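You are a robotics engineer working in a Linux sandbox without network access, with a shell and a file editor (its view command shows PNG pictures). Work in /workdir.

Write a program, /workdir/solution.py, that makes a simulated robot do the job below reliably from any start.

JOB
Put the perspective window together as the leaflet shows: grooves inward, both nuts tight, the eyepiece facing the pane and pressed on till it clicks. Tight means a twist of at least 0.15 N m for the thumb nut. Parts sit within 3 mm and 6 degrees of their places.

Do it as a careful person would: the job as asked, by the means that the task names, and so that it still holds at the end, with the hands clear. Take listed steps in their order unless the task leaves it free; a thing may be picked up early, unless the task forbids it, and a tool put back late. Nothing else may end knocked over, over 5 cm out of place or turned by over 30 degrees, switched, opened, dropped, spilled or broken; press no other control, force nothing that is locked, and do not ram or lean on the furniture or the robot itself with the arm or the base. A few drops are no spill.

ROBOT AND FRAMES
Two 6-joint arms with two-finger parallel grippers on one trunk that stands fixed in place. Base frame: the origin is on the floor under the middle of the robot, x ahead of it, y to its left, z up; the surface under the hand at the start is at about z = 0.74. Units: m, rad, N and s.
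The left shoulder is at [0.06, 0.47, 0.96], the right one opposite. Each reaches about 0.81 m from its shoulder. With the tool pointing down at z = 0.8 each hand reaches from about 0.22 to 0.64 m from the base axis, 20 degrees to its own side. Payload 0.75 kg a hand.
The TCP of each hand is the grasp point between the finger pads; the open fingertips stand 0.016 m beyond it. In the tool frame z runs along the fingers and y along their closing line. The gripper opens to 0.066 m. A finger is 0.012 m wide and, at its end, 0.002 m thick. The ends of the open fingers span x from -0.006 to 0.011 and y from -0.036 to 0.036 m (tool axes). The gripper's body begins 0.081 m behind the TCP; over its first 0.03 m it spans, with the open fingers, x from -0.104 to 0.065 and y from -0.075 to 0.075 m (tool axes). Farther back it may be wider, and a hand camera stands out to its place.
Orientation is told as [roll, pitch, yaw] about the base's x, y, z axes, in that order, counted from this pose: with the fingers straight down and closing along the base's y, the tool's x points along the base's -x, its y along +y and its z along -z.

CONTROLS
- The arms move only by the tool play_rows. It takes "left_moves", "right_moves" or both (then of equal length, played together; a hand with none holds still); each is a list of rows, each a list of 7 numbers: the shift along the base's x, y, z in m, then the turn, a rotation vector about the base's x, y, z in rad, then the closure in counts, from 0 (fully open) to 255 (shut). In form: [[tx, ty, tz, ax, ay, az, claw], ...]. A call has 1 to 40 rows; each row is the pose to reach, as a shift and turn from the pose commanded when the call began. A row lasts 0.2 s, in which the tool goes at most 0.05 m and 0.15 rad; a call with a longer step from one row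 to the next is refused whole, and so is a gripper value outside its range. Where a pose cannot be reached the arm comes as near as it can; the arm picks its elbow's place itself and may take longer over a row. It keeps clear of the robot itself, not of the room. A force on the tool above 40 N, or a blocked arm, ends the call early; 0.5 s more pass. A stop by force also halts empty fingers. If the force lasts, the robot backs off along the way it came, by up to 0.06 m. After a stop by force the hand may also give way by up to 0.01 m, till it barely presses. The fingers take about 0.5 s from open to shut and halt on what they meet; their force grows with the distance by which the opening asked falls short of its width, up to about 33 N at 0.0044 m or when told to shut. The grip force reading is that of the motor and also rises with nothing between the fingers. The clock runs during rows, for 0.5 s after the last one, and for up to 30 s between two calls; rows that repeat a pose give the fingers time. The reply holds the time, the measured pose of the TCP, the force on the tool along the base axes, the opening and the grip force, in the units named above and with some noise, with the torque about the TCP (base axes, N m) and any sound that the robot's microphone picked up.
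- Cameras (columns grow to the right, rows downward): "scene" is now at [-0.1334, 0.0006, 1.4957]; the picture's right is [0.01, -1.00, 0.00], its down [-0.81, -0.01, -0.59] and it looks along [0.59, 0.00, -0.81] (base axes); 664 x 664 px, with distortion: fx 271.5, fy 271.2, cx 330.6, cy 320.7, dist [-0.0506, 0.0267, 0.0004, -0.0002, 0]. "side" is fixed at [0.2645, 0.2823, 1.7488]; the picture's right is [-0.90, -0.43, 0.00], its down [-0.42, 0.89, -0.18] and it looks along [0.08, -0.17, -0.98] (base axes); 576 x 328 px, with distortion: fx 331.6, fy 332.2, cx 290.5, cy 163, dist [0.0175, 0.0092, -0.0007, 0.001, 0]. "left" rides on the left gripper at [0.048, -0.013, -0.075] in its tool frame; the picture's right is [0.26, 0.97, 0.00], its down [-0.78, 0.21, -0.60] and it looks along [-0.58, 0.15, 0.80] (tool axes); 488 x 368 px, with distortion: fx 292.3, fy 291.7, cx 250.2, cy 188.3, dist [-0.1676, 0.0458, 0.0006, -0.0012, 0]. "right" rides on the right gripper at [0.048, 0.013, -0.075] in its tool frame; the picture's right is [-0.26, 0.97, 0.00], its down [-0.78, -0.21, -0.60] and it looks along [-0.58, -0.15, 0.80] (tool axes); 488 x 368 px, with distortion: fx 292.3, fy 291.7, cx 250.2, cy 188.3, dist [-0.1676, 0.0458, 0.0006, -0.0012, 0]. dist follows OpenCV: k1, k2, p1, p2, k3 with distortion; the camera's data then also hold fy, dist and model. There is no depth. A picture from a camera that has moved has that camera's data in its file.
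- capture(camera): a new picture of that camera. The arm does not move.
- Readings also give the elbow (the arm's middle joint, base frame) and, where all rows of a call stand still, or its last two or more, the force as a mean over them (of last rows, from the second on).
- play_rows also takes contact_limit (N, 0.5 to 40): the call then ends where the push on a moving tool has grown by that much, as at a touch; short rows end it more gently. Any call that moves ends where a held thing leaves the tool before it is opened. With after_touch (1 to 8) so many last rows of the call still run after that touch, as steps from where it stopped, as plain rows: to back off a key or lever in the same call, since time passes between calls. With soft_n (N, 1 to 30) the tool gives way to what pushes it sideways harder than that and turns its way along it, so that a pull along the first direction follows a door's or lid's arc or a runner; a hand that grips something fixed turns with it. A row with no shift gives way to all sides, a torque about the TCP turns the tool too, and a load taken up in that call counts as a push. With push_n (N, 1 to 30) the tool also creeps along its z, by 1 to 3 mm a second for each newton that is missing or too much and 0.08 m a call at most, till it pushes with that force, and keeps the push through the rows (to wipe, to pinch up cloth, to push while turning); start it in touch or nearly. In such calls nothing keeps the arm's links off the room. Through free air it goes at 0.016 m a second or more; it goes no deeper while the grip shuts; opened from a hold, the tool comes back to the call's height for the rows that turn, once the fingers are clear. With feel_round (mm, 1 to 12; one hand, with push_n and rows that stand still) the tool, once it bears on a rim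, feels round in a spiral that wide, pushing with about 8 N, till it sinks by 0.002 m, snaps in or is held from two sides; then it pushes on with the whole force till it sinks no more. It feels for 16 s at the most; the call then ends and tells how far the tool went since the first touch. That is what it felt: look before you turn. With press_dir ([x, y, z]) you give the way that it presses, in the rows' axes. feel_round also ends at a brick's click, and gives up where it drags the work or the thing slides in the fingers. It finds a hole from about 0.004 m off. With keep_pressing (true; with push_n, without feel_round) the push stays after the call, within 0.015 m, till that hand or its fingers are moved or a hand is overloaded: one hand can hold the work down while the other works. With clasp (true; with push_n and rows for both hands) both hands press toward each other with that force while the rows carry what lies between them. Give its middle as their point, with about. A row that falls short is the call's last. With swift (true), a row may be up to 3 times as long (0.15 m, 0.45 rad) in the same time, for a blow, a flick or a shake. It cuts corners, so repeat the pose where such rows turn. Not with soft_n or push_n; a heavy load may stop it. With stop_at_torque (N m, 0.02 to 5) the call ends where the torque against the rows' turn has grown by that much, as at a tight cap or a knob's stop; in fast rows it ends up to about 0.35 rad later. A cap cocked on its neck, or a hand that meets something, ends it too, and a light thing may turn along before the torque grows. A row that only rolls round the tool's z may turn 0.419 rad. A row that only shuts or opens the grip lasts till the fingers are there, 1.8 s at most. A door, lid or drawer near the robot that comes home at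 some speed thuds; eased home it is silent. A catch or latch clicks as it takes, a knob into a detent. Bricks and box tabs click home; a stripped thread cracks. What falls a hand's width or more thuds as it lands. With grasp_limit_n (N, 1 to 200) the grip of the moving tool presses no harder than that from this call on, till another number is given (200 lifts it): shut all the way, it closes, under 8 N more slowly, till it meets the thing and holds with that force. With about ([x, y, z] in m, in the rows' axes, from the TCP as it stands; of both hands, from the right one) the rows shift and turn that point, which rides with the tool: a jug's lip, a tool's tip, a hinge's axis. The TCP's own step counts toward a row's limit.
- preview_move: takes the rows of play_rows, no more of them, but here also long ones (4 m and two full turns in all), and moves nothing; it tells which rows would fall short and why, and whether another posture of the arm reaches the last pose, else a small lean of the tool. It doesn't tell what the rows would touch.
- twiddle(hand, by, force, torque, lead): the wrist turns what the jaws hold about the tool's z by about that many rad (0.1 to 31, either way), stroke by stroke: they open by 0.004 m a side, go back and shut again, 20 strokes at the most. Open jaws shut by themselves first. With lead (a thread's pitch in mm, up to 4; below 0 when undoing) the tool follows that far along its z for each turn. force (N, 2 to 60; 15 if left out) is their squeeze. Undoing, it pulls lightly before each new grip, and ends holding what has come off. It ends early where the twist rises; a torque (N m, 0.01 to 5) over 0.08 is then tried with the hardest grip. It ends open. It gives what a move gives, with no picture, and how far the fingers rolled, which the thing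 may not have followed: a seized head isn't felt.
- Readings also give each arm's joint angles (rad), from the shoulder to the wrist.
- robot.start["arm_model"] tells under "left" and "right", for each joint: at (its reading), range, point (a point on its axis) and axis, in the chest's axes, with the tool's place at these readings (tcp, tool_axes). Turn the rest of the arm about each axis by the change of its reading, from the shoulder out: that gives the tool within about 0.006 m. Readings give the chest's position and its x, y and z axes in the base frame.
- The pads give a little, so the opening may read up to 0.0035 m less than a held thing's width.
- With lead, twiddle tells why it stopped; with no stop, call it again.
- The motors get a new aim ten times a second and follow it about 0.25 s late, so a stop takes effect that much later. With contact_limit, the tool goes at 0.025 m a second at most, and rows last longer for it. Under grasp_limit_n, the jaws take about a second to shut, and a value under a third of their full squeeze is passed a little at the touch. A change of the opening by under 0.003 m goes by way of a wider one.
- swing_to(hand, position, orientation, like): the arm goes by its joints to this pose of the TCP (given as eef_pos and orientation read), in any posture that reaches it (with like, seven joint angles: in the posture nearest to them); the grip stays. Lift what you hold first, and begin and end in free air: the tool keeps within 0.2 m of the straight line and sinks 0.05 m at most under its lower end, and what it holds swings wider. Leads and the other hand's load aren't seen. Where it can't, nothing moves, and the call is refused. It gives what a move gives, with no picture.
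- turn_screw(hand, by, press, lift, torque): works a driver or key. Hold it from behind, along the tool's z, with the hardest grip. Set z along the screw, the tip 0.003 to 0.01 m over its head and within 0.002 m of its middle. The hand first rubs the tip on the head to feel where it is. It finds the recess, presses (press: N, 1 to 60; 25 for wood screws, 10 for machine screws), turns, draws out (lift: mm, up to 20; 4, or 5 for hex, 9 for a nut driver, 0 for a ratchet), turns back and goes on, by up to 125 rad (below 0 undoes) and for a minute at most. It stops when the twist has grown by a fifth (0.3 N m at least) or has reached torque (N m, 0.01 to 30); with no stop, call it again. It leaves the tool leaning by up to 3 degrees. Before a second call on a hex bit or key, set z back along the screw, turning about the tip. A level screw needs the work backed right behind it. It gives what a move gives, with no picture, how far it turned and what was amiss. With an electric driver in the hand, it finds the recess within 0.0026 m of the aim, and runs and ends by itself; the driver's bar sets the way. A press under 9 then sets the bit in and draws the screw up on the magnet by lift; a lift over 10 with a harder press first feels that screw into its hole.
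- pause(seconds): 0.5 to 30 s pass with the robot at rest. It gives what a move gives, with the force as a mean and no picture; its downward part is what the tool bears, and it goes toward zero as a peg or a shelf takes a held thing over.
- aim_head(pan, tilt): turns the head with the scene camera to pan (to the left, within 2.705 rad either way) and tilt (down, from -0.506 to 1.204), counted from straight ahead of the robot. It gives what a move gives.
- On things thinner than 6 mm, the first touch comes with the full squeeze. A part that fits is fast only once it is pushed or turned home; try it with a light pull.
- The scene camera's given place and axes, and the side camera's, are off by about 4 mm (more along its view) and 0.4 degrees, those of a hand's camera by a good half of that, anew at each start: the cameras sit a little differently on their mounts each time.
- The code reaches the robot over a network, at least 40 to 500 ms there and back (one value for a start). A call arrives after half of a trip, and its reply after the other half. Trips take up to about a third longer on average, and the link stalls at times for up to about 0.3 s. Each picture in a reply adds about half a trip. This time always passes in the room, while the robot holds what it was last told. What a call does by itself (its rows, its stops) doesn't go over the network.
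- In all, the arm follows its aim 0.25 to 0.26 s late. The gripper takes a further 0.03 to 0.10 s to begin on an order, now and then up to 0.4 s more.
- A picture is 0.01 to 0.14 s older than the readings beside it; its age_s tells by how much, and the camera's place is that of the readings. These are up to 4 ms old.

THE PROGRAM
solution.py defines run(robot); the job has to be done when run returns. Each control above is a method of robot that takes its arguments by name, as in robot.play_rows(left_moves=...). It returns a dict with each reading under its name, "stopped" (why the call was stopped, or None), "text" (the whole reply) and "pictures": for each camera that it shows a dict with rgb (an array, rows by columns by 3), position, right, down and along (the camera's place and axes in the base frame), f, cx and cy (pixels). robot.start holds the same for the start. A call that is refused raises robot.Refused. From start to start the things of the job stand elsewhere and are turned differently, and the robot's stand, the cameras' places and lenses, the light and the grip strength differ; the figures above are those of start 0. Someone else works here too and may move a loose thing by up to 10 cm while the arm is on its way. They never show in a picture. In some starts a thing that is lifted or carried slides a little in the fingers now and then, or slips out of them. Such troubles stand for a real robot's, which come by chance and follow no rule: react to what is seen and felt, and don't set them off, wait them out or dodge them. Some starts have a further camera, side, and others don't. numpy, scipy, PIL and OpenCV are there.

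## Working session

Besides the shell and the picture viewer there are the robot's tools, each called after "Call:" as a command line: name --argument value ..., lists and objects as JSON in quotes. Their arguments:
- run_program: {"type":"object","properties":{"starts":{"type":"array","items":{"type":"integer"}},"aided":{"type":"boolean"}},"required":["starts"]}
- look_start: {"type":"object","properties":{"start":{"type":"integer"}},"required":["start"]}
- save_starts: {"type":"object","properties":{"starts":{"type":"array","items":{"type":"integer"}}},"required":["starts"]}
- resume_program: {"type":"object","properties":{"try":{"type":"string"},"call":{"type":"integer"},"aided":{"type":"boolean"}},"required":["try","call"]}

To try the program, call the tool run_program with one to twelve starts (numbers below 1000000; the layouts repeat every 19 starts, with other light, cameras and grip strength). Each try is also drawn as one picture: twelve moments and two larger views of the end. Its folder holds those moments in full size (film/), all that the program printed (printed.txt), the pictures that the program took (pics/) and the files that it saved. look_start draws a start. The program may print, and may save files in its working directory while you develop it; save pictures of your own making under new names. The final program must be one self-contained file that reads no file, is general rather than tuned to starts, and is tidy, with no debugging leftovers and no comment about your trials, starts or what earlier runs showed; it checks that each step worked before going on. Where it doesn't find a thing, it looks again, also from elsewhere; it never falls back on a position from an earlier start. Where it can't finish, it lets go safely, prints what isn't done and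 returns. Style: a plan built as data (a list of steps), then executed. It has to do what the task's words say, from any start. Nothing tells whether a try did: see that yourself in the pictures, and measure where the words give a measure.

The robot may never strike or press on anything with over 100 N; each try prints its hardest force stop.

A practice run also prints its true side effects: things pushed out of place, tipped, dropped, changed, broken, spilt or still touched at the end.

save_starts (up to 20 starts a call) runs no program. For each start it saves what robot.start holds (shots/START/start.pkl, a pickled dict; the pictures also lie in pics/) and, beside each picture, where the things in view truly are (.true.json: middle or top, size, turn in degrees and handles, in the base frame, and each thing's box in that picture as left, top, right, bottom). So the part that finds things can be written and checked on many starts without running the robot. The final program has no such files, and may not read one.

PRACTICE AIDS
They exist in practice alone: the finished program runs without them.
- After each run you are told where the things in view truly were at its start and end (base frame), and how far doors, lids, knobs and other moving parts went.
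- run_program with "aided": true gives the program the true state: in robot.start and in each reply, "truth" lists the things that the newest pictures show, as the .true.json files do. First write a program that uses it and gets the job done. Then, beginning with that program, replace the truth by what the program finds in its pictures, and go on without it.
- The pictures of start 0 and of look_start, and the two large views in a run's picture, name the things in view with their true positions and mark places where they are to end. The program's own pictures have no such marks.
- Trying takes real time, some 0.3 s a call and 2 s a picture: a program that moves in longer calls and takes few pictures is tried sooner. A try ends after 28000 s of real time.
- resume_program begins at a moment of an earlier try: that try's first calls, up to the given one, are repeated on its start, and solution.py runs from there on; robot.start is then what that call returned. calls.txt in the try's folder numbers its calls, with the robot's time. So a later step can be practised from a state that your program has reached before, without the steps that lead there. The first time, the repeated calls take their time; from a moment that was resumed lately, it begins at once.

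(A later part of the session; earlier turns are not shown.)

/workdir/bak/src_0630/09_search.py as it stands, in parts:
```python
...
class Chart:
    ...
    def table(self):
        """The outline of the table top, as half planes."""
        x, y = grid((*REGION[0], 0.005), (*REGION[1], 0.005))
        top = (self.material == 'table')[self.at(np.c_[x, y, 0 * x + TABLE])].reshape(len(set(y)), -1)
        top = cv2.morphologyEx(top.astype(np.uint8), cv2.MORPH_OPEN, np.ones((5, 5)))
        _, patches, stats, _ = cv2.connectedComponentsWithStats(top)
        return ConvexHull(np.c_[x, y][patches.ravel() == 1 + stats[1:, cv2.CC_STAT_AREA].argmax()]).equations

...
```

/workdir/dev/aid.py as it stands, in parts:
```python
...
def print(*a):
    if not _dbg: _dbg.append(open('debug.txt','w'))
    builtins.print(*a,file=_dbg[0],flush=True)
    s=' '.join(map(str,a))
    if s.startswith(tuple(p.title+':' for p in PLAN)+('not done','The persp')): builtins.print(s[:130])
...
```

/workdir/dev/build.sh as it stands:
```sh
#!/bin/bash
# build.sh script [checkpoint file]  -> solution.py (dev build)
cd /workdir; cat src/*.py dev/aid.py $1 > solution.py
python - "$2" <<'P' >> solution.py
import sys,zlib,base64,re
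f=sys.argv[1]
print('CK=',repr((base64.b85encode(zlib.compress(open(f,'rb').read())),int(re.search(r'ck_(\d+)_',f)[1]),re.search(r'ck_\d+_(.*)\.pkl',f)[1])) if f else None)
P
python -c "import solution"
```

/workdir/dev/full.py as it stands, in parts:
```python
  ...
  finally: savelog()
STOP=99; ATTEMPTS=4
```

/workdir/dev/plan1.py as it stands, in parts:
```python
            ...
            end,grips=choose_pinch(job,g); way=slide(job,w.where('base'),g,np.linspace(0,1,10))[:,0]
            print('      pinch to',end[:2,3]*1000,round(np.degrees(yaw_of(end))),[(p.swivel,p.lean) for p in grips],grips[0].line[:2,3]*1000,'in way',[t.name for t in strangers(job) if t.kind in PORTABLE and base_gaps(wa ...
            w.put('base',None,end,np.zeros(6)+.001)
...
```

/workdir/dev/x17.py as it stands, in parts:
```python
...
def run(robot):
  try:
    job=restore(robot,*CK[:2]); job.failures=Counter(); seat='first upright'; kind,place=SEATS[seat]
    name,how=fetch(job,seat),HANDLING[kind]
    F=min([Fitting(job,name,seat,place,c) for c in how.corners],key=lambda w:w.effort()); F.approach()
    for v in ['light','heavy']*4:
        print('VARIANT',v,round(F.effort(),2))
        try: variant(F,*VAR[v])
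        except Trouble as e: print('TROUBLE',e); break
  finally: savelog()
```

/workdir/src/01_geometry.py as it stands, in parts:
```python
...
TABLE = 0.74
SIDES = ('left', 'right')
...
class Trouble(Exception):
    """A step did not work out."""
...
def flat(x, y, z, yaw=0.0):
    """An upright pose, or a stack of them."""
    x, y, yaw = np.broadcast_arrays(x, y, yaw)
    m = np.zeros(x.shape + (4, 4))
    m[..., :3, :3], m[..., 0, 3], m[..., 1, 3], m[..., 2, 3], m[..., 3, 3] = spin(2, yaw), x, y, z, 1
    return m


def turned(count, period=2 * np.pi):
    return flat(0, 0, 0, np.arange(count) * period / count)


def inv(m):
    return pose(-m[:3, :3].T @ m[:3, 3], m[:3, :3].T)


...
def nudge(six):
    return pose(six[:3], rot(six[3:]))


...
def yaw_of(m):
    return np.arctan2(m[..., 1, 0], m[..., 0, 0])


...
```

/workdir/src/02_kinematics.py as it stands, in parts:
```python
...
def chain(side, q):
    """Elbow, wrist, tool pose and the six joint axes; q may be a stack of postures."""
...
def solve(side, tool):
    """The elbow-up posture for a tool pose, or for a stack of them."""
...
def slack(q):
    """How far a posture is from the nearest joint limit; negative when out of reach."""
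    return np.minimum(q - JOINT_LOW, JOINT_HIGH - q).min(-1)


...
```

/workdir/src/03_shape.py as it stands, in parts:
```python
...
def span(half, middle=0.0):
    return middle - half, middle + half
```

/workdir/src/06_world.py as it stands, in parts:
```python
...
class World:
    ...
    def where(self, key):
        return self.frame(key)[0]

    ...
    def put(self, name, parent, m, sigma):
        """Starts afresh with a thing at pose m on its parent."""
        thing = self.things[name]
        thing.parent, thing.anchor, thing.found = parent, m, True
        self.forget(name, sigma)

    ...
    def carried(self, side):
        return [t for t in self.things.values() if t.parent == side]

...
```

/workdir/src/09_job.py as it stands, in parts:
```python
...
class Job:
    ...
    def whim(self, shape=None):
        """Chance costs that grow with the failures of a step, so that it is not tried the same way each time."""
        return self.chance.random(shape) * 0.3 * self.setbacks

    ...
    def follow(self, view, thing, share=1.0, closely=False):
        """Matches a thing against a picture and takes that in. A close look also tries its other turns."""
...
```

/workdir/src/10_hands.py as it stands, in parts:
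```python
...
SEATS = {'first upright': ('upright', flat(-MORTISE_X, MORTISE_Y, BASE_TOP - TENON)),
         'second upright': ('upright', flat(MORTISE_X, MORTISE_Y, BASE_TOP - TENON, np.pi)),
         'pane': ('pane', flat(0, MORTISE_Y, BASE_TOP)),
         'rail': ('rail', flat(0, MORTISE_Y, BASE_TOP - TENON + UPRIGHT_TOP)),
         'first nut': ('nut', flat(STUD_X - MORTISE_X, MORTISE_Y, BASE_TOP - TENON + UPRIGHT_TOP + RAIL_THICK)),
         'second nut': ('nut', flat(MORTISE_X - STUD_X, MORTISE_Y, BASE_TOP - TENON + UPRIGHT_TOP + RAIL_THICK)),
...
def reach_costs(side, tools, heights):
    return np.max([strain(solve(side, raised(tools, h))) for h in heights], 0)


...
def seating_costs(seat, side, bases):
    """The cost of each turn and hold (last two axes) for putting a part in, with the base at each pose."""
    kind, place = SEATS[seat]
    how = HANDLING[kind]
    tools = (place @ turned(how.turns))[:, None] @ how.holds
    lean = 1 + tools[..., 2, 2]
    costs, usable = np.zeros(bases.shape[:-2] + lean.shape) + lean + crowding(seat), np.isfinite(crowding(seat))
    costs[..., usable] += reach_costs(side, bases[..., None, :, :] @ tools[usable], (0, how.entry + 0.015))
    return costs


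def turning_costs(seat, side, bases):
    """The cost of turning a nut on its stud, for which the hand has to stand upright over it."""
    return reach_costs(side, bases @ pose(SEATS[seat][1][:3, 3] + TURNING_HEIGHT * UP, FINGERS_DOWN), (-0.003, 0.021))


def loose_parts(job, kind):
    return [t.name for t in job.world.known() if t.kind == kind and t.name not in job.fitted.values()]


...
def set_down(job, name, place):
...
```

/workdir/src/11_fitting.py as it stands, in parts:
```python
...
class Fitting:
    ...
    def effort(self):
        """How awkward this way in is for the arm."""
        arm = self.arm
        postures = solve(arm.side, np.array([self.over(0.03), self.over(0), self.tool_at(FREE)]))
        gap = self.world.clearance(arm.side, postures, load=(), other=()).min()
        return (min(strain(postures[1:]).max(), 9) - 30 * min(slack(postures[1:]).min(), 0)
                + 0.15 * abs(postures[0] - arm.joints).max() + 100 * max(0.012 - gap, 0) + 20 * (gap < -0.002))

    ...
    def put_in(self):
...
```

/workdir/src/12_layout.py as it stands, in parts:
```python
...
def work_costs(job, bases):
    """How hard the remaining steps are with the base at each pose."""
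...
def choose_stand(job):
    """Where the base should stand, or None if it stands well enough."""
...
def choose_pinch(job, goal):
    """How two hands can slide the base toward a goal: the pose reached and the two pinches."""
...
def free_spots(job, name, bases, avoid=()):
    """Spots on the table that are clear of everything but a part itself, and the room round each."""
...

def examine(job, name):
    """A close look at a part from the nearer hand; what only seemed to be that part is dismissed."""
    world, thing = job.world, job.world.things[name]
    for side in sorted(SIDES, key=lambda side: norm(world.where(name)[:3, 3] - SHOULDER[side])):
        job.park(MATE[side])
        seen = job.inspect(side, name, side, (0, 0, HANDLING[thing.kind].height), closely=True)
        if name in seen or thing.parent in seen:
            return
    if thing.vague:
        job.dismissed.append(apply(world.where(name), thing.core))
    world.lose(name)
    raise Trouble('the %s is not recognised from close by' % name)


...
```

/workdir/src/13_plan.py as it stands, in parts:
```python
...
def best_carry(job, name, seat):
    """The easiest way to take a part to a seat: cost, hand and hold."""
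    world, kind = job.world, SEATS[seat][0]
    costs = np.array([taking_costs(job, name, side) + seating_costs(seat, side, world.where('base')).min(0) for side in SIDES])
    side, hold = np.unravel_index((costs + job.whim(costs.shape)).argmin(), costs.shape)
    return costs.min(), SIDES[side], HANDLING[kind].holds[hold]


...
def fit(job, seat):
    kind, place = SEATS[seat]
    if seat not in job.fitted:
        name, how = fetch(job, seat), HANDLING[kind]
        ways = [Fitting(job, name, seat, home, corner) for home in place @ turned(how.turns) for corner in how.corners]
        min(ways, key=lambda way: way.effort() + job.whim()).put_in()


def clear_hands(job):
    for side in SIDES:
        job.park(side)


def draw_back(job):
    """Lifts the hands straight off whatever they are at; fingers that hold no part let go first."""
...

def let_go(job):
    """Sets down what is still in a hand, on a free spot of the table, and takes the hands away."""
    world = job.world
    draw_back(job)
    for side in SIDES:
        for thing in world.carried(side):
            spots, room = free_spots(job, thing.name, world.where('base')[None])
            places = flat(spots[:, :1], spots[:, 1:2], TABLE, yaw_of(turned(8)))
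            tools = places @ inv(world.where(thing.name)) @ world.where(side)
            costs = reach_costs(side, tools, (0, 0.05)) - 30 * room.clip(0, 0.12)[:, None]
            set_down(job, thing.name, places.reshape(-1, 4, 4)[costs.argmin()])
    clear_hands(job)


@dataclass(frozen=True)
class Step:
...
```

```bash
cd /workdir && python - <<'P'
from dev.ed import *
sub('10','''    costs[..., usable] += reach_costs(side, bases[..., None, :, :] @ tools[usable], (0, how.entry + 0.015))
    return costs
''','''    costs[..., usable] += reach_costs(side, bases[..., None, :, :] @ tools[usable], (0, how.entry + 0.015))
    if kind == 'upright':
        # It swivels between the pads as it goes in, and the hand has to follow.
        for swivel in span(0.12):
            swung = bases[..., None, :, :] @ tools[usable] @ nudge((0, 0, 0, 0, swivel, 0))
            costs[..., usable] += 0.4 * np.minimum(reach_costs(side, swung, [0]), 1.5)
    return costs
''')
cut('13','def let_go(job):','@dataclass(frozen=True)','''def let_go(job):
    """Sets down what is still in a hand and takes the hands away."""
    draw_back(job)
    for side in SIDES:
        for thing in job.world.carried(side):
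            put_aside(job, thing.name)
    clear_hands(job)


''')
sub('12','''def examine(job, name):''','''def put_aside(job, name):
    """Sets a held part down on a free spot of the table."""
    world, side = job.world, job.world.things[name].parent
    spots, room = free_spots(job, name, world.where('base')[None])
    places = flat(spots[:, :1], spots[:, 1:2], TABLE, yaw_of(turned(8)))
    tools = places @ inv(world.where(name)) @ world.where(side)
    costs = reach_costs(side, tools, (0, 0.05)) - 30 * room.clip(0, 0.12)[:, None]
    set_down(job, name, places.reshape(-1, 4, 4)[costs.argmin()])


def examine(job, name):''')
sub('13','''        min(ways, key=lambda way: way.effort() + job.whim()).put_in()
''','''        way = min(ways, key=lambda way: way.effort() + job.whim())
        if way.effort() > 10.5 and kind != 'pane':
            put_aside(job, name)
            raise Trouble('the %s cannot be put in as it is held' % name)
        way.put_in()
''')
P
grep -n "def span" -A3 src/03_shape.py
cat > dev/margin.py <<'E'
from dev.plan1 import *
solution.print=lambda *a:None
for st in map(int,sys.argv[1:]):
    job=mk(st); w=job.world; n=0; t0=time.time()
    for k in range(6):
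        g=choose_stand(job)
        if g is None: break
        end,grips=choose_pinch(job,g); w.put('base',None,end,np.zeros(6)+.001); n+=1
    out=f"{st} {n} {w.where('base')[:2,3]*1000} {np.degrees(yaw_of(w.where('base'))):.0f} work {work_costs(job,w.where('base')[None])[0]:.2f}"
    for seat in ('first upright','second upright'):
        cost,side,hold=min((best_carry(job,nm,seat) for nm in loose_parts(job,'upright')),key=lambda c:c[0])
        tool=w.where('base')@SEATS[seat][1]@hold; a=np.arange(-.5,.51,.02)
        ok=slack(solve(side,np.array([tool@nudge((0,0,0,0,x,0)) for x in a])))>-0.1
        out+=f" | {side[0]} {cost:.2f} lean {hold[:2,2]} q3 {solve(side,tool)[2]:.2f} swivel {a[ok].min():.2f} {a[ok].max():.2f}"
    print(out,f'{time.time()-t0:.0f}s')
E
dev/build.sh dev/full.py; (python dev/margin.py 0 1 2 3 4 5 6 7 8 9 > /tmp/a.txt &  python dev/margin.py 10 11 12 13 14 15 16 17 18 > /tmp/b.txt; wait); cat /tmp/a.txt /tmp/b.txt
```

```text
123:def span(half, middle=0.0):
124-    return middle - half, middle + half
125-
126-
0 1 [340. 100.] 90 work 2.00 | l 0.01 lean [-0.  0.] q3 1.33 swivel -0.50 0.50 | l 0.04 lean [0. 0.] q3 1.95 swivel -0.50 0.50 22s
1 1 [340. -25.] 90 work 1.49 | l 0.21 lean [-0.4  0. ] q3 1.13 swivel -0.50 0.34 | l 0.06 lean [0. 0.] q3 1.46 swivel -0.50 0.50 25s
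2 1 [441.   32.8] 68 work 3.26 | l 0.12 lean [-0.  -0.1] q3 0.96 swivel -0.50 0.26 | l 0.04 lean [0. 0.] q3 1.31 swivel -0.50 0.50 15s
3 4 [420.  50.] 90 work 2.21 | l 0.10 lean [-0.3  0. ] q3 1.11 swivel -0.50 0.36 | l 0.05 lean [0. 0.] q3 1.54 swivel -0.50 0.50 40s
4 1 [380. -50.] 90 work 2.28 | l 0.45 lean [-0.6  0. ] q3 1.01 swivel -0.50 0.28 | l 0.05 lean [0. 0.] q3 1.21 swivel -0.50 0.50 19s
5 1 [380.  50.] 30 work 1.44 | l 0.03 lean [-0. -0.] q3 1.48 swivel -0.50 0.50 | l 0.02 lean [0. 0.] q3 1.36 swivel -0.50 0.50 22s
6 0 [400. -13.] 96 work 2.00 | l 0.35 lean [-0.4  0. ] q3 0.95 swivel -0.50 0.22 | l 0.05 lean [0. 0.] q3 1.34 swivel -0.50 0.50 12s
7 0 [447.  43.] 48 work 3.12 | l 0.05 lean [-0. -0.] q3 1.06 swivel -0.50 0.28 | l 0.01 lean [0. 0.] q3 1.18 swivel -0.50 0.36 11s
8 1 [380.  -0.] 150 work 2.47 | l 0.51 lean [-0.6  0. ] q3 0.96 swivel -0.50 0.26 | l 0.06 lean [0. 0.] q3 1.17 swivel -0.50 0.44 27s
9 1 [360.  25.] -90 work 1.94 | l 0.05 lean [0. 0.] q3 1.30 swivel -0.50 0.50 | l 0.33 lean [-0.4  0. ] q3 0.97 swivel -0.50 0.26 23s
10 2 [400. -50.] 60 work 2.06 | l 0.29 lean [-0.  -0.4] q3 1.02 swivel -0.50 0.30 | l 0.05 lean [0. 0.] q3 1.03 swivel -0.50 0.28 33s
11 1 [340.  -0.] -180 work 1.81 | l 0.34 lean [0.  0.4] q3 0.95 swivel -0.50 0.26 | l 0.09 lean [-0.  -0.1] q3 1.16 swivel -0.50 0.36 26s
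12 1 [414.4 -19. ] 126 work 3.42 | l 0.81 lean [-0.6  0. ] q3 0.87 swivel -0.50 0.16 | l 0.03 lean [0. 0.] q3 1.14 swivel -0.50 0.34 28s
13 1 [360.  -0.] -90 work 1.71 | l 0.04 lean [0. 0.] q3 1.18 swivel -0.50 0.50 | l 0.47 lean [-0.6  0. ] q3 1.00 swivel -0.50 0.30 20s
14 1 [340. -25.] 90 work 1.76 | l 0.22 lean [-0.4  0. ] q3 1.13 swivel -0.50 0.34 | l 0.05 lean [0. 0.] q3 1.46 swivel -0.50 0.50 30s
15 1 [400.  -0.] 45 work 1.47 | l 0.06 lean [-0.  0.] q3 0.99 swivel -0.50 0.50 | l 0.02 lean [0. 0.] q3 1.18 swivel -0.50 0.36 22s
16 1 [380.  25.] -105 work 2.41 | l 0.03 lean [0. 0.] q3 1.04 swivel -0.50 0.30 | l 0.50 lean [-0.  -0.6] q3 1.00 swivel -0.50 0.34 27s
17 1 [320.  -0.] -90 work 1.40 | l 0.05 lean [0. 0.] q3 1.34 swivel -0.50 0.50 | l 0.25 lean [-0.4  0. ] q3 1.00 swivel -0.50 0.28 29s
18 1 [380. -50.] 60 work 1.49 | l 0.28 lean [-0.  -0.4] q3 1.07 swivel -0.50 0.36 | l 0.03 lean [0. 0.] q3 1.12 swivel -0.50 0.34 28s
```

```bash
cd /workdir && python - <<'P'
from dev.ed import *
sub('13',"if way.effort() > 10.5 and kind != 'pane':","if job.setbacks and way.effort() > 10.5 and kind != 'pane':")
P
sed -i 's/STOP=99; ATTEMPTS=4/STOP=99; ATTEMPTS=5/' dev/full.py; dev/build.sh dev/full.py
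```

```text
(no output)
```

Call:
run_program --starts '[136,142,147,122,152,154,159,162,164,165,168,169]' --aided true

```text
start 136: the program ran to its end; ended at 1563 s after 604 calls; force stops 0; side effects: none; picture: runs/042_start136/film.png
truly, at the start (base frame, m): window base middle [0.444, 0.099, 0.751], turned -83.0 degrees; grooved upright middle [0.505, 0.446, 0.825], turned 176.0 degrees; grooved upright middle [0.501, 0.391, 0.825], turned 176.0 degrees; grid pane middle [0.614, -0.251, 0.805], turned -94.0 degrees; top rail middle [0.487, -0.264, 0.759], turned -119.0 degrees; sight post middle [0.655, 0.352, 0.769], turned 84.0 degrees; thumb nut middle [0.529, 0.506, 0.747], turned 53.0 degrees; thumb nut middle [0.591, 0.153, 0.747], turned -68.0 degrees; eyepiece middle [0.436, -0.131, 0.76], turned -25.0 degrees; rail rest middle [0.487, -0.264, 0.747], turned -119.0 degrees; upright holder middle [0.501, 0.391, 0.751], turned -94.0 degrees; pane holder middle [0.614, -0.251, 0.753], turned -94.0 degrees
truly, at the end (base frame, m): window base middle [0.423, 0.057, 0.751], turned 85.0 degrees; grooved upright middle [0.369, -0.014, 0.825], turned 83.0 degrees; grooved upright middle [0.383, 0.137, 0.825], turned -98.0 degrees; grid pane middle [0.376, 0.061, 0.821], turned -95.0 degrees; top rail middle [0.375, 0.061, 0.887], turned -95.0 degrees; sight post middle [0.475, 0.052, 0.777], turned 85.0 degrees; thumb nut middle [0.368, -0.017, 0.899], turned -69.0 degrees; thumb nut middle [0.383, 0.14, 0.899], turned -133.0 degrees; eyepiece middle [0.475, 0.052, 0.816], turned -95.0 degrees; upright holder middle [0.499, 0.391, 0.751], turned -93.0 degrees; rail rest middle [0.487, -0.264, 0.747], turned -119.0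 degrees
set the base within reach: the nut 2 is not where it was
The perspective window is done 12 t 1562.3

start 142: the program ran to its end; ended at 1613 s after 609 calls; force stops 0; side effects: none; picture: runs/042_start142/film.png
truly, at the start (base frame, m): window base middle [0.489, -0.027, 0.751], turned -79.0 degrees; grooved upright middle [0.534, 0.387, 0.825], turned 172.0 degrees; grooved upright middle [0.526, 0.333, 0.825], turned 172.0 degrees; grid pane middle [0.465, -0.302, 0.805], turned -85.0 degrees; top rail middle [0.344, -0.288, 0.759], turned -70.0 degrees; sight post middle [0.348, 0.463, 0.769], turned -31.0 degrees; thumb nut middle [0.43, 0.366, 0.747], turned -68.0 degrees; thumb nut middle [0.333, 0.132, 0.747], turned 13.0 degrees; eyepiece middle [0.585, -0.229, 0.76], turned 115.0 degrees; rail rest middle [0.344, -0.288, 0.747], turned -70.0 degrees; pane holder middle [0.465, -0.302, 0.753], turned -85.0 degrees; leaflet middle [0.732, -0.04, 0.873], turned -90.0 degrees; upright holder middle [0.526, 0.333, 0.751], turned -98.0 degrees
truly, at the end (base frame, m): window base middle [0.429, 0.013, 0.751], turned 56.0 degrees; grooved upright middle [0.347, -0.024, 0.825], turned 54.0 degrees; grooved upright middle [0.431, 0.103, 0.825], turned -127.0 degrees; grid pane middle [0.389, 0.039, 0.821], turned -124.0 degrees; top rail middle [0.388, 0.039, 0.887], turned -123.0 degrees; sight post middle [0.472, -0.016, 0.777], turned 56.0 degrees; thumb nut middle [0.345, -0.026, 0.899], turned 178.0 degrees; thumb nut middle [0.433, 0.105, 0.899], turned 49.0 degrees; eyepiece middle [0.472, -0.016, 0.816], turned -124.0 degrees; rail rest middle [0.344, -0.288, 0.747], turned -70.0 degrees; pane holder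 middle [0.464, -0.302, 0.753], turned -84.0 degrees; upright holder middle [0.524, 0.333, 0.751], turned -97.0 degrees
stand the second upright in the base: the upright 1 and the base are not seen well enough
The perspective window is done 12 t 1612.8

start 147: the program ran to its end; ended at 1375 s after 569 calls; force stops 0; side effects: none; picture: runs/042_start147/film.png
truly, at the start (base frame, m): window base middle [0.466, -0.087, 0.751], turned 68.0 degrees; grooved upright middle [0.512, 0.353, 0.825], turned -155.0 degrees; grooved upright middle [0.536, 0.303, 0.825], turned -155.0 degrees; grid pane middle [0.463, -0.387, 0.805], turned -98.0 degrees; top rail middle [0.343, -0.384, 0.759], turned -63.0 degrees; sight post middle [0.46, 0.143, 0.769], turned -1.0 degrees; thumb nut middle [0.354, 0.133, 0.747], turned 145.0 degrees; thumb nut middle [0.502, 0.16, 0.747], turned -121.0 degrees; eyepiece middle [0.269, -0.096, 0.76], turned -126.0 degrees; upright holder middle [0.536, 0.303, 0.751], turned -65.0 degrees; rail rest middle [0.343, -0.384, 0.747], turned -63.0 degrees; pane holder middle [0.463, -0.387, 0.753], turned -98.0 degrees; leaflet middle [0.732, 0.028, 0.873], turned -92.0 degrees
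truly, at the end (base frame, m): window base middle [0.381, -0.05, 0.751], turned 43.0 degrees; grooved upright middle [0.293, -0.068, 0.825], turned 41.0 degrees; grooved upright middle [0.403, 0.037, 0.825], turned -139.0 degrees; grid pane middle [0.348, -0.016, 0.821], turned -137.0 degrees; top rail middle [0.348, -0.016, 0.887], turned 44.0 degrees; sight post middle [0.417, -0.088, 0.777], turned -136.0 degrees; thumb nut middle [0.291, -0.07, 0.899], turned 165.0 degrees; thumb nut middle [0.406, 0.039, 0.899], turned -131.0 degrees; eyepiece middle [0.417, -0.088, 0.816], turned -137.0 degrees; rail rest middle [0.343, -0.384, 0.747], turned -63.0 degrees; pane holder middle [0.462, -0.387, 0.753], turned -98.0 degrees; upright holder middle [0.534, 0.303, 0.751], turned -65.0 degrees
tighten the first nut: the hand was stopped at the nut 1
The perspective window is done 12 t 1374.4

start 122: the program ran to its end; ended at 1356 s after 547 calls; force stops 0; side effects: none; picture: runs/042_start122/film.png
truly, at the start (base frame, m): window base middle [0.488, 0.001, 0.751], turned -170.0 degrees; grooved upright middle [0.516, 0.338, 0.825], turned -146.0 degrees; grooved upright middle [0.547, 0.292, 0.825], turned -146.0 degrees; grid pane middle [0.447, -0.337, 0.805], turned -55.0 degrees; top rail middle [0.281, -0.2, 0.759], turned -91.0 degrees; sight post middle [0.3, 0.097, 0.769], turned -70.0 degrees; thumb nut middle [0.339, 0.5, 0.747], turned 14.0 degrees; thumb nut middle [0.432, 0.134, 0.747], turned 133.0 degrees; eyepiece middle [0.499, -0.175, 0.76], turned -48.0 degrees; upright holder middle [0.547, 0.292, 0.751], turned -56.0 degrees; rail rest middle [0.281, -0.2, 0.747], turned -91.0 degrees; pane holder middle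 [0.447, -0.337, 0.753], turned -55.0 degrees
truly, at the end (base frame, m): window base middle [0.394, 0.006, 0.751], turned 147.0 degrees; grooved upright middle [0.303, 0.007, 0.826], turned -36.0 degrees; grooved upright middle [0.431, -0.076, 0.826], turned 145.0 degrees; grid pane middle [0.368, -0.035, 0.822], turned -33.0 degrees; top rail middle [0.367, -0.035, 0.887], turned -33.0 degrees; sight post middle [0.422, 0.05, 0.777], turned -33.0 degrees; thumb nut middle [0.301, 0.008, 0.899], turned -49.0 degrees; thumb nut middle [0.433, -0.078, 0.899], turned 159.0 degrees; eyepiece middle [0.422, 0.05, 0.816], turned -33.0 degrees; pane holder middle [0.447, -0.338, 0.753], turned -55.0 degrees; rail rest middle [0.281, -0.2, 0.747], turned -91.0 degrees; upright holder middle [0.545, 0.293, 0.751], turned -56.0 degrees
The perspective window is done 12 t 1355.8

start 152: the program ran to its end; ended at 1642 s after 723 calls; force stops 0; side effects: none; picture: runs/042_start152/film.png
truly, at the start (base frame, m): window base middle [0.512, 0.025, 0.751], turned 81.0 degrees; grooved upright middle [0.352, 0.388, 0.825], turned -166.0 degrees; grooved upright middle [0.365, 0.334, 0.825], turned -166.0 degrees; grid pane middle [0.422, -0.218, 0.805], turned -86.0 degrees; top rail middle [0.308, -0.163, 0.759], turned -106.0 degrees; sight post middle [0.377, 0.026, 0.769], turned 35.0 degrees; thumb nut middle [0.3, 0.059, 0.747], turned -164.0 degrees; thumb nut middle [0.539, 0.322, 0.747], turned -161.0 degrees; eyepiece middle [0.508, -0.125, 0.76], turned 60.0 degrees; upright holder middle [0.365, 0.334, 0.751], turned -76.0 degrees; rail rest middle [0.308, -0.163, 0.747], turned -106.0 degrees; pane holder middle [0.422,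 -0.218, 0.753], turned -86.0 degrees; leaflet middle [0.786, 0.085, 0.873], turned -94.0 degrees
truly, at the end (base frame, m): window base middle [0.38, 0.112, 0.751], turned 89.0 degrees; grooved upright middle [0.331, 0.037, 0.825], turned 87.0 degrees; grooved upright middle [0.333, 0.189, 0.825], turned -94.0 degrees; grid pane middle [0.332, 0.112, 0.821], turned 90.0 degrees; top rail middle [0.331, 0.113, 0.887], turned 90.0 degrees; sight post middle [0.431, 0.111, 0.777], turned 89.0 degrees; thumb nut middle [0.333, 0.192, 0.899], turned 148.0 degrees; thumb nut middle [0.33, 0.034, 0.899], turned 119.0 degrees; eyepiece middle [0.431, 0.111, 0.816], turned 89.0 degrees; upright holder middle [0.364, 0.335, 0.751], turned -76.0 degrees; pane holder middle [0.421, -0.218, 0.753], turned -86.0 degrees; rail rest middle [0.308, -0.163, 0.747], turned -106.0 degrees
stand the second upright in the base: the upright 1 does not enter
tighten the second nut: the base is not recognised from above
The perspective window is done 12 t 1642.2

start 154: the program ran to its end; ended at 1356 s after 538 calls; force stops 0; side effects: none; picture: runs/042_start154/film.png
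truly, at the start (base frame, m): window base middle [0.525, -0.036, 0.751], turned -21.0 degrees; grooved upright middle [0.59, 0.43, 0.825], turned 160.0 degrees; grooved upright middle [0.571, 0.378, 0.825], turned 160.0 degrees; grid pane middle [0.529, -0.282, 0.805], turned -107.0 degrees; top rail middle [0.406, -0.32, 0.759], turned -88.0 degrees; sight post middle [0.519, 0.215, 0.769], turned -138.0 degrees; thumb nut middle [0.434, 0.442, 0.747], turned 61.0 degrees; thumb nut middle [0.607, 0.117, 0.747], turned -176.0 degrees; eyepiece middle [0.348, -0.145, 0.76], turned -109.0 degrees; rail rest middle [0.406, -0.32, 0.747], turned -88.0 degrees; pane holder middle [0.529, -0.282, 0.753], turned -107.0 degrees
truly, at the end (base frame, m): window base middle [0.437, 0.045, 0.751], turned 90.0 degrees; grooved upright middle [0.39, -0.031, 0.825], turned 88.0 degrees; grooved upright middle [0.389, 0.121, 0.825], turned -92.0 degrees; grid pane middle [0.389, 0.045, 0.821], turned -89.0 degrees; top rail middle [0.389, 0.046, 0.887], turned -89.0 degrees; sight post middle [0.489, 0.045, 0.777], turned -89.0 degrees; thumb nut middle [0.39, -0.034, 0.899], turned 18.0 degrees; thumb nut middle [0.389, 0.124, 0.899], turned 108.0 degrees; eyepiece middle [0.489, 0.045, 0.816], turned -89.0 degrees; rail rest middle [0.406, -0.32, 0.747], turned -88.0 degrees; pane holder middle [0.527, -0.282, 0.753], turned -107.0 degrees; upright holder middle [0.568, 0.379, 0.751], turned -109.0 degrees
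The perspective window is done 12 t 1356.0

start 159: the program ran to its end; ended at 1261 s after 488 calls; force stops 0; side effects: none; picture: runs/042_start159/film.png
truly, at the start (base frame, m): window base middle [0.447, 0.043, 0.751], turned 48.0 degrees; grooved upright middle [0.401, 0.422, 0.825], turned -169.0 degrees; grooved upright middle [0.412, 0.369, 0.825], turned -169.0 degrees; grid pane middle [0.511, -0.237, 0.805], turned -85.0 degrees; top rail middle [0.343, -0.322, 0.759], turned -72.0 degrees; sight post middle [0.292, 0.041, 0.769], turned 129.0 degrees; thumb nut middle [0.501, 0.227, 0.747], turned -86.0 degrees; thumb nut middle [0.546, 0.304, 0.747], turned -70.0 degrees; eyepiece middle [0.615, 0.102, 0.76], turned 125.0 degrees; upright holder middle [0.412, 0.369, 0.751], turned -79.0 degrees; rail rest middle [0.343, -0.322, 0.747], turned -72.0 degrees; pane holder middle [0.511, -0.237, 0.753], turned -85.0 degrees
truly, at the end (base frame, m): window base middle [0.446, 0.046, 0.751], turned 47.0 degrees; grooved upright middle [0.359, 0.023, 0.825], turned 44.0 degrees; grooved upright middle [0.463, 0.134, 0.825], turned -136.0 degrees; grid pane middle [0.411, 0.078, 0.821], turned -133.0 degrees; top rail middle [0.411, 0.079, 0.887], turned 47.0 degrees; sight post middle [0.484, 0.01, 0.777], turned 137.0 degrees; thumb nut middle [0.465, 0.136, 0.899], turned -86.0 degrees; thumb nut middle [0.357, 0.021, 0.899], turned -120.0 degrees; eyepiece middle [0.484, 0.01, 0.816], turned 47.0 degrees; upright holder middle [0.41, 0.368, 0.751], turned -78.0 degrees; rail rest middle [0.343, -0.322, 0.747], turned -72.0 degrees; pane holder middle [0.511, -0.237, 0.753], turned -84.0 degrees
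The perspective window is done 12 t 1260.4

start 162: the program ran to its end; ended at 1635 s after 581 calls; force stops 0; side effects: none; picture: runs/042_start162/film.png
truly, at the start (base frame, m): window base middle [0.499, -0.075, 0.751], turned -89.0 degrees; grooved upright middle [0.463, 0.264, 0.825], turned 153.0 degrees; grooved upright middle [0.437, 0.215, 0.825], turned 153.0 degrees; grid pane middle [0.576, -0.312, 0.805], turned -66.0 degrees; top rail middle [0.365, -0.338, 0.759], turned -52.0 degrees; sight post middle [0.323, -0.102, 0.769], turned 48.0 degrees; thumb nut middle [0.334, 0.36, 0.747], turned 107.0 degrees; thumb nut middle [0.446, 0.34, 0.747], turned 35.0 degrees; eyepiece middle [0.545, 0.08, 0.76], turned 47.0 degrees; rail rest middle [0.365, -0.338, 0.747], turned -52.0 degrees; upright holder middle [0.437, 0.215, 0.751], turned -117.0 degrees; pane holder middle [0.576, -0.312, 0.753], turned -66.0 degrees
truly, at the end (base frame, m): window base middle [0.431, -0.036, 0.751], turned 51.0 degrees; grooved upright middle [0.346, -0.064, 0.825], turned 49.0 degrees; grooved upright middle [0.442, 0.054, 0.825], turned -132.0 degrees; grid pane middle [0.394, -0.006, 0.821], turned 51.0 degrees; top rail middle [0.394, -0.005, 0.887], turned 51.0 degrees; sight post middle [0.471, -0.068, 0.777], turned 51.0 degrees; thumb nut middle [0.344, -0.066, 0.899], turned -81.0 degrees; thumb nut middle [0.444, 0.056, 0.899], turned 25.0 degrees; eyepiece middle [0.471, -0.068, 0.816], turned 51.0 degrees; rail rest middle [0.365, -0.338, 0.747], turned -52.0 degrees; upright holder middle [0.436, 0.216, 0.751], turned -117.0 degrees; pane holder middle [0.576, -0.312, 0.753], turned -65.0 degrees
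start the first nut: the nut 1 is not where it was
The perspective window is done 12 t 1633.9

start 164: the program ran to its end; ended at 1525 s after 561 calls; force stops 0; side effects: none; picture: runs/042_start164/film.png
truly, at the start (base frame, m): window base middle [0.526, -0.01, 0.751], turned -179.0 degrees; grooved upright middle [0.308, 0.298, 0.825], turned -143.0 degrees; grooved upright middle [0.341, 0.254, 0.825], turned -143.0 degrees; grid pane middle [0.465, -0.351, 0.805], turned -62.0 degrees; top rail middle [0.334, -0.323, 0.759], turned -90.0 degrees; sight post middle [0.459, -0.132, 0.769], turned -90.0 degrees; thumb nut middle [0.351, 0.014, 0.747], turned 52.0 degrees; thumb nut middle [0.469, 0.332, 0.747], turned -21.0 degrees; eyepiece middle [0.281, -0.241, 0.76], turned -165.0 degrees; upright holder middle [0.341, 0.254, 0.751], turned -53.0 degrees; rail rest middle [0.334, -0.323, 0.747], turned -90.0 degrees; pane holder middle [0.465, -0.351, 0.753], turned -62.0 degrees; leaflet middle [0.761, -0.098, 0.873], turned -85.0 degrees
truly, at the end (base frame, m): window base middle [0.35, -0.019, 0.751], turned 84.0 degrees; grooved upright middle [0.31, 0.061, 0.826], turned -99.0 degrees; grooved upright middle [0.294, -0.09, 0.826], turned 81.0 degrees; grid pane middle [0.302, -0.014, 0.822], turned 84.0 degrees; top rail middle [0.302, -0.014, 0.887], turned -96.0 degrees; sight post middle [0.402, -0.025, 0.777], turned -6.0 degrees; thumb nut middle [0.294, -0.092, 0.899], turned 35.0 degrees; thumb nut middle [0.311, 0.064, 0.899], turned -113.0 degrees; eyepiece middle [0.402, -0.025, 0.816], turned -96.0 degrees; rail rest middle [0.334, -0.323, 0.747], turned -90.0 degrees; upright holder middle [0.34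, 0.255, 0.751], turned -53.0 degrees; pane holder middle [0.464, -0.352, 0.753], turned -62.0 degrees
The perspective window is done 12 t 1524.5

start 165: the program ran to its end; ended at 1621 s after 683 calls; force stops 0; side effects: none; picture: runs/042_start165/film.png
truly, at the start (base frame, m): window base middle [0.515, -0.078, 0.751], turned -90.0 degrees; grooved upright middle [0.552, 0.35, 0.825], turned -170.0 degrees; grooved upright middle [0.561, 0.296, 0.825], turned -170.0 degrees; grid pane middle [0.5, -0.296, 0.805], turned -85.0 degrees; top rail middle [0.332, -0.262, 0.759], turned -97.0 degrees; sight post middle [0.381, 0.149, 0.769], turned -14.0 degrees; thumb nut middle [0.441, 0.173, 0.747], turned -57.0 degrees; thumb nut middle [0.52, 0.146, 0.747], turned -81.0 degrees; eyepiece middle [0.31, 0.202, 0.76], turned 23.0 degrees; rail rest middle [0.332, -0.262, 0.747], turned -97.0 degrees; pane holder middle [0.5, -0.296, 0.753], turned -85.0 degrees; upright holder middle [0.561, 0.296, 0.751], turned -80.0 degrees
truly, at the end (base frame, m): window base middle [0.378, 0.003, 0.751], turned -90.0 degrees; grooved upright middle [0.427, 0.078, 0.825], turned -93.0 degrees; grooved upright middle [0.426, -0.074, 0.825], turned 87.0 degrees; grid pane middle [0.426, 0.003, 0.821], turned 90.0 degrees; top rail middle [0.427, 0.002, 0.887], turned 90.0 degrees; sight post middle [0.326, 0.003, 0.777], turned -91.0 degrees; thumb nut middle [0.427, 0.081, 0.899], turned -98.0 degrees; thumb nut middle [0.426, -0.077, 0.899], turned -112.0 degrees; eyepiece middle [0.326, 0.003, 0.816], turned -90.0 degrees; rail rest middle [0.332, -0.262, 0.747], turned -97.0 degrees; pane holder middle [0.499, -0.296, 0.753], turned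 -85.0 degrees; upright holder middle [0.56, 0.296, 0.751], turned -80.0 degrees
stand the first upright in the base: the upright 2 does not enter
slide the pane down the grooves: the eyepiece is not where it was
The perspective window is done 12 t 1620.5

start 168: the program ran to its end; ended at 1570 s after 559 calls; force stops 0; side effects: none; picture: runs/042_start168/film.png
truly, at the start (base frame, m): window base middle [0.466, 0.118, 0.751], turned -97.0 degrees; grooved upright middle [0.388, 0.39, 0.825], turned -154.0 degrees; grooved upright middle [0.413, 0.341, 0.825], turned -154.0 degrees; grid pane middle [0.47, -0.224, 0.805], turned -93.0 degrees; top rail middle [0.338, -0.262, 0.759], turned -103.0 degrees; sight post middle [0.294, 0.015, 0.769], turned 97.0 degrees; thumb nut middle [0.225, -0.078, 0.747], turned 64.0 degrees; thumb nut middle [0.256, 0.108, 0.747], turned -130.0 degrees; eyepiece middle [0.338, 0.002, 0.76], turned -149.0 degrees; upright holder middle [0.413, 0.341, 0.751], turned -64.0 degrees; pane holder middle [0.47, -0.224, 0.753], turned -93.0 degrees; rail rest middle [0.338, -0.262, 0.747], turned -103.0 degrees; leaflet middle [0.745, 0.021, 0.873], turned -103.0 degrees
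truly, at the end (base frame, m): window base middle [0.391, 0.029, 0.751], turned -104.0 degrees; grooved upright middle [0.419, -0.057, 0.826], turned 73.0 degrees; grooved upright middle [0.456, 0.09, 0.826], turned -106.0 degrees; grid pane middle [0.438, 0.016, 0.822], turned 76.0 degrees; top rail middle [0.438, 0.017, 0.887], turned 76.0 degrees; sight post middle [0.341, 0.042, 0.777], turned -15.0 degrees; thumb nut middle [0.418, -0.059, 0.899], turned -39.0 degrees; thumb nut middle [0.457, 0.092, 0.899], turned -89.0 degrees; eyepiece middle [0.341, 0.042, 0.816], turned -105.0 degrees; upright holder middle [0.412, 0.341, 0.751], turned -64.0 degrees; rail rest middle [0.338, -0.262, 0.747], turned -103.0 degrees; pane holder middle [0.469, -0.224, 0.753], turned -94.0 degrees
stand the second upright in the base: the right arm was stopped: stopped in row 17 (right hand): the arm was blocked (upper arm on
The perspective window is done 12 t 1569.3

start 169: the program ran to its end; ended at 1290 s after 530 calls; force stops 0; side effects: none; picture: runs/042_start169/film.png
truly, at the start (base frame, m): window base middle [0.492, -0.102, 0.751], turned -78.0 degrees; grooved upright middle [0.526, 0.249, 0.825], turned 164.0 degrees; grooved upright middle [0.511, 0.196, 0.825], turned 164.0 degrees; grid pane middle [0.503, -0.494, 0.805], turned -90.0 degrees; top rail middle [0.318, -0.421, 0.759], turned -55.0 degrees; sight post middle [0.391, 0.29, 0.769], turned 178.0 degrees; thumb nut middle [0.411, 0.168, 0.747], turned -117.0 degrees; thumb nut middle [0.361, -0.13, 0.747], turned 8.0 degrees; eyepiece middle [0.356, -0.008, 0.76], turned 161.0 degrees; rail rest middle [0.318, -0.421, 0.747], turned -55.0 degrees; upright holder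 middle [0.511, 0.196, 0.751], turned -106.0 degrees; pane holder middle [0.503, -0.494, 0.753], turned -90.0 degrees
truly, at the end (base frame, m): window base middle [0.337, 0.011, 0.751], turned -91.0 degrees; grooved upright middle [0.384, -0.065, 0.826], turned 86.0 degrees; grooved upright middle [0.387, 0.086, 0.826], turned -93.0 degrees; grid pane middle [0.385, 0.011, 0.821], turned -91.0 degrees; top rail middle [0.385, 0.01, 0.887], turned -91.0 degrees; sight post middle [0.285, 0.012, 0.777], turned 89.0 degrees; thumb nut middle [0.387, 0.089, 0.899], turned -158.0 degrees; thumb nut middle [0.384, -0.068, 0.899], turned 37.0 degrees; eyepiece middle [0.285, 0.012, 0.816], turned 90.0 degrees; rail rest middle [0.318, -0.421, 0.747], turned -55.0 degrees; pane holder middle [0.5, -0.494, 0.753], turned -90.0 degrees; upright holder middle [0.508, 0.197, 0.751], turned -105.0 degrees
The perspective window is done 12 t 1289.9
```

```bash
cd /workdir && cp -r src bak/src_042; grep -h -B3 -A3 "blocked" runs/042_start168/debug.txt | cut -c1-330; grep -B8 -A12 "hand was stopped" runs/042_start147/debug.txt | cut -c1-300; cat dev/strokes.py
```

```text
   sits upright 1:0.76/1 base:0.96/0 [ -0.   -0.    0.1 -12.   -9.1   3.9] [ 0.3  0.5  0.4 10.6  7.1 10.5]
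** stand the first upright in the base True base [392.  28.] -104 est [ 2.3 -1.4  2.2] first upright [0.1 0.1 0. ] 0 real 505 cpu 76
== checkpoint 3 call 109 t 332.5
   [340.9] play_rows {} stopped: stopped in row 17 (right hand): the arm was blocked (upper arm on something outside); the commanded pose is now the measured one | the right upper arm leant on something, up to 50 N ; hardest press of base, trunk or arm so far: 47 N ; stops so far: 1
stand the second upright in the base: the right arm was stopped: stopped in row 17 (right hand): the arm was blocked (upper arm on something outside); the commanded pose is now the measured one
** stand the second upright in the base False base [392.  28.] -104 est [ 2.3 -1.4  2.2] first upright [0.1 0.1 0. ] 0 real 518 cpu 79
== checkpoint 3 call 112 t 342.1
carry upright 2 left 0.54 [-0.  -0.6 -0.8]
     stroke 0.15 3.62 [-0.4 -0.1 -3.9] 4.99 0.023 0.14 9.3 False 
     stroke 0.15 2.82 [ 0.2  0.1 -2.7] 5.0 0.023 0.12 8.7 False 
     stroke 0.15 2.03 [ 0.1  0.1 -3.3] 4.99 0.023 0.08 7.0 False 
     stroke 0.15 1.23 [-0.4 -0.2 -2.2] 4.99 0.023 0.1 8.5 False 
   [759.6] play_rows {'stop_at_torque': 0.15} stopped: stopped in row 22 (right hand): the torque grew by the amount asked; the commanded pose is now the measured one | 
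     stroke 0.15 0.44 [-0.1  0.  -1.9] 3.13 0.023 -0.1 0.1 True 
   [788.5] play_rows {'stop_at_torque': 0.18} stopped: stopped in row 11 (right hand): the held thing left the tool; the commanded pose is now the measured one | 
     stroke 0.18 -0.06 [ 3.5 -1.3 -3.2] 0.45 0.0 -0.12 -1.7 True 
tighten the first nut: the hand was stopped at the nut 1
** tighten the first nut False base [381. -51.] 43 est [-4.3  0.8 -3.2] first nut [ 0.2 -0.5  0. ] 123 real 1302 cpu 145
== checkpoint 7 call 315 t 793.0
   [844.2] play_rows {'stop_at_torque': 0.18} stopped: stopped in row 5 (right hand): the torque grew by the amount asked; the commanded pose is now the measured one | 
     stroke 0.18 -0.13 [ 0.6  0.2 -2.2] 0.17 0.0232 -0.02 -2.4 True 
   [866.5] play_rows {'stop_at_torque': 0.18} stopped: stopped in row 4 (right hand): the torque grew by the amount asked; the commanded pose is now the measured one | 
     stroke 0.18 -0.16 [ 0.4  1.  -1.4] 0.15 0.023 -0.09 -1.3 True 
   sits nut 1:0.85/0 base:0.87/0 [-0.1  0.2  0.5 -0.9 -4.2  0. ] [ 0.6  0.3  0.3 12.6 11.  30. ]
** tighten the first nut True base [381. -51.] 43 est [-4.4  0.8 -4.5] first nut [ 0.2 -0.5  0. ] 122 real 1394 cpu 157
== checkpoint 8 call 357 t 871.0
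carry nut 2 left 0.2 [-0.1 -0.1 -1. ]
nut 2:0.83/1 base:0.88/0 [ 0.9 -1.1 18. ] [-10.2  -1.   -2.4] [ 0.2  0.3  0.3  8.3  9.9 57. ]
nut 2:0.87/0 base:0.90/0 [ 0.7  0.2 18.4] [-4.6 -1.5 -7.6] [ 0.2  0.3  0.2  8.   9.4 55.9]
import pickle,sys,numpy as np
for run in sys.argv[1:]:
    c=pickle.load(open(f'runs/{run}/calls.pkl','rb')); print('==',run)
    for i,e in enumerate(c):
        if 'stop_at_torque' in e['kw']:
            s='left' if 'left_moves' in e['kw'] else 'right'
            f=lambda j:f"{c[j]['r'][s+'_eef_pos'][2]*1000:.1f}/{c[j]['r'][s+'_width']*1000:.1f}"
            g=c[i-2]['r'][s+'_gripper_force']
            print(i,s[0],e['kw']['stop_at_torque'],'before',f(i-3),'grip',f(i-2),g,'press',f(i-1),c[i-1]['r'][s+'_force'][2],'end',f(i),e['r'][s+'_gripper_force'],f"j6 {e['rd'][s][5]:.2f}",'STOP' if e['r']['stopped'] else '','after',f(i+1),f(i+2))
```

```bash
cd /workdir && python - <<'P'
from dev.ck import *
from dev.calls import load as lc
np.set_printoptions(precision=2)
C=lc('042_start168')
for i,c in enumerate(C):
    if 325<c['r']['t']<350:
        for s in SIDES:
            if s+'_moves' in c['kw']:
                q=c['rd'][s]; e,w,t,_=chain(s,q); print(i,c['r']['t'],s,len(c['kw'][s+'_moves']),'q',q,'aim',c['aim'][s],'elbow',e,'wrist',w,'tcp',t[:3,3],c['r']['stopped'] and 'STOP')
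P
ls runs/042_start168/film; ls runs/042_start168/pics | head -3
```

```text
75 326.1 left 4 q [-0.82  0.66  1.29  0.16  1.   -0.63] aim [-0.83  0.63  1.29  0.17  1.   -0.62] elbow [0.22 0.3  1.16] wrist [0.41 0.1  1.05] tcp [0.46 0.09 0.86] None
76 327.8 left 3 q [-0.82  0.66  1.29  0.17  1.01 -0.62] aim [-0.83  0.63  1.29  0.17  1.   -0.62] elbow [0.22 0.3  1.16] wrist [0.41 0.1  1.05] tcp [0.46 0.09 0.86] None
77 332.5 left 19 q [-0.82  0.58  1.14  0.15  1.23 -0.58] aim [-0.83  0.54  1.13  0.15  1.23 -0.58] elbow [0.21 0.31 1.18] wrist [0.41 0.09 1.13] tcp [0.45 0.09 0.94] None
78 340.9 right 27 q [ 1.2  -0.82  2.05 -0.57  1.35  0.56] aim [ 0.21 -0.38  1.88  0.02  1.6   0.25] elbow [-0.   -0.64  1.21] wrist [ 0.1  -0.37  1.31] tcp [ 0.23 -0.32  1.17] STOP
82 348.1 left 11 q [-0.21 -0.37  1.87  0.01  1.62 -0.2 ] aim [-0.21 -0.38  1.88  0.01  1.62 -0.19] elbow [0.01 0.48 1.26] wrist [0.3  0.42 1.28] tcp [0.31 0.42 1.08] None
00_0s.png
01_62s.png
02_119s.png
03_209s.png
04_310s.png
05_444s.png
06_711s.png
07_868s.png
08_1058s.png
09_1251s.png
10_1482s.png
11_1570s.png
000_left.json
000_left.png
000_right.json
```

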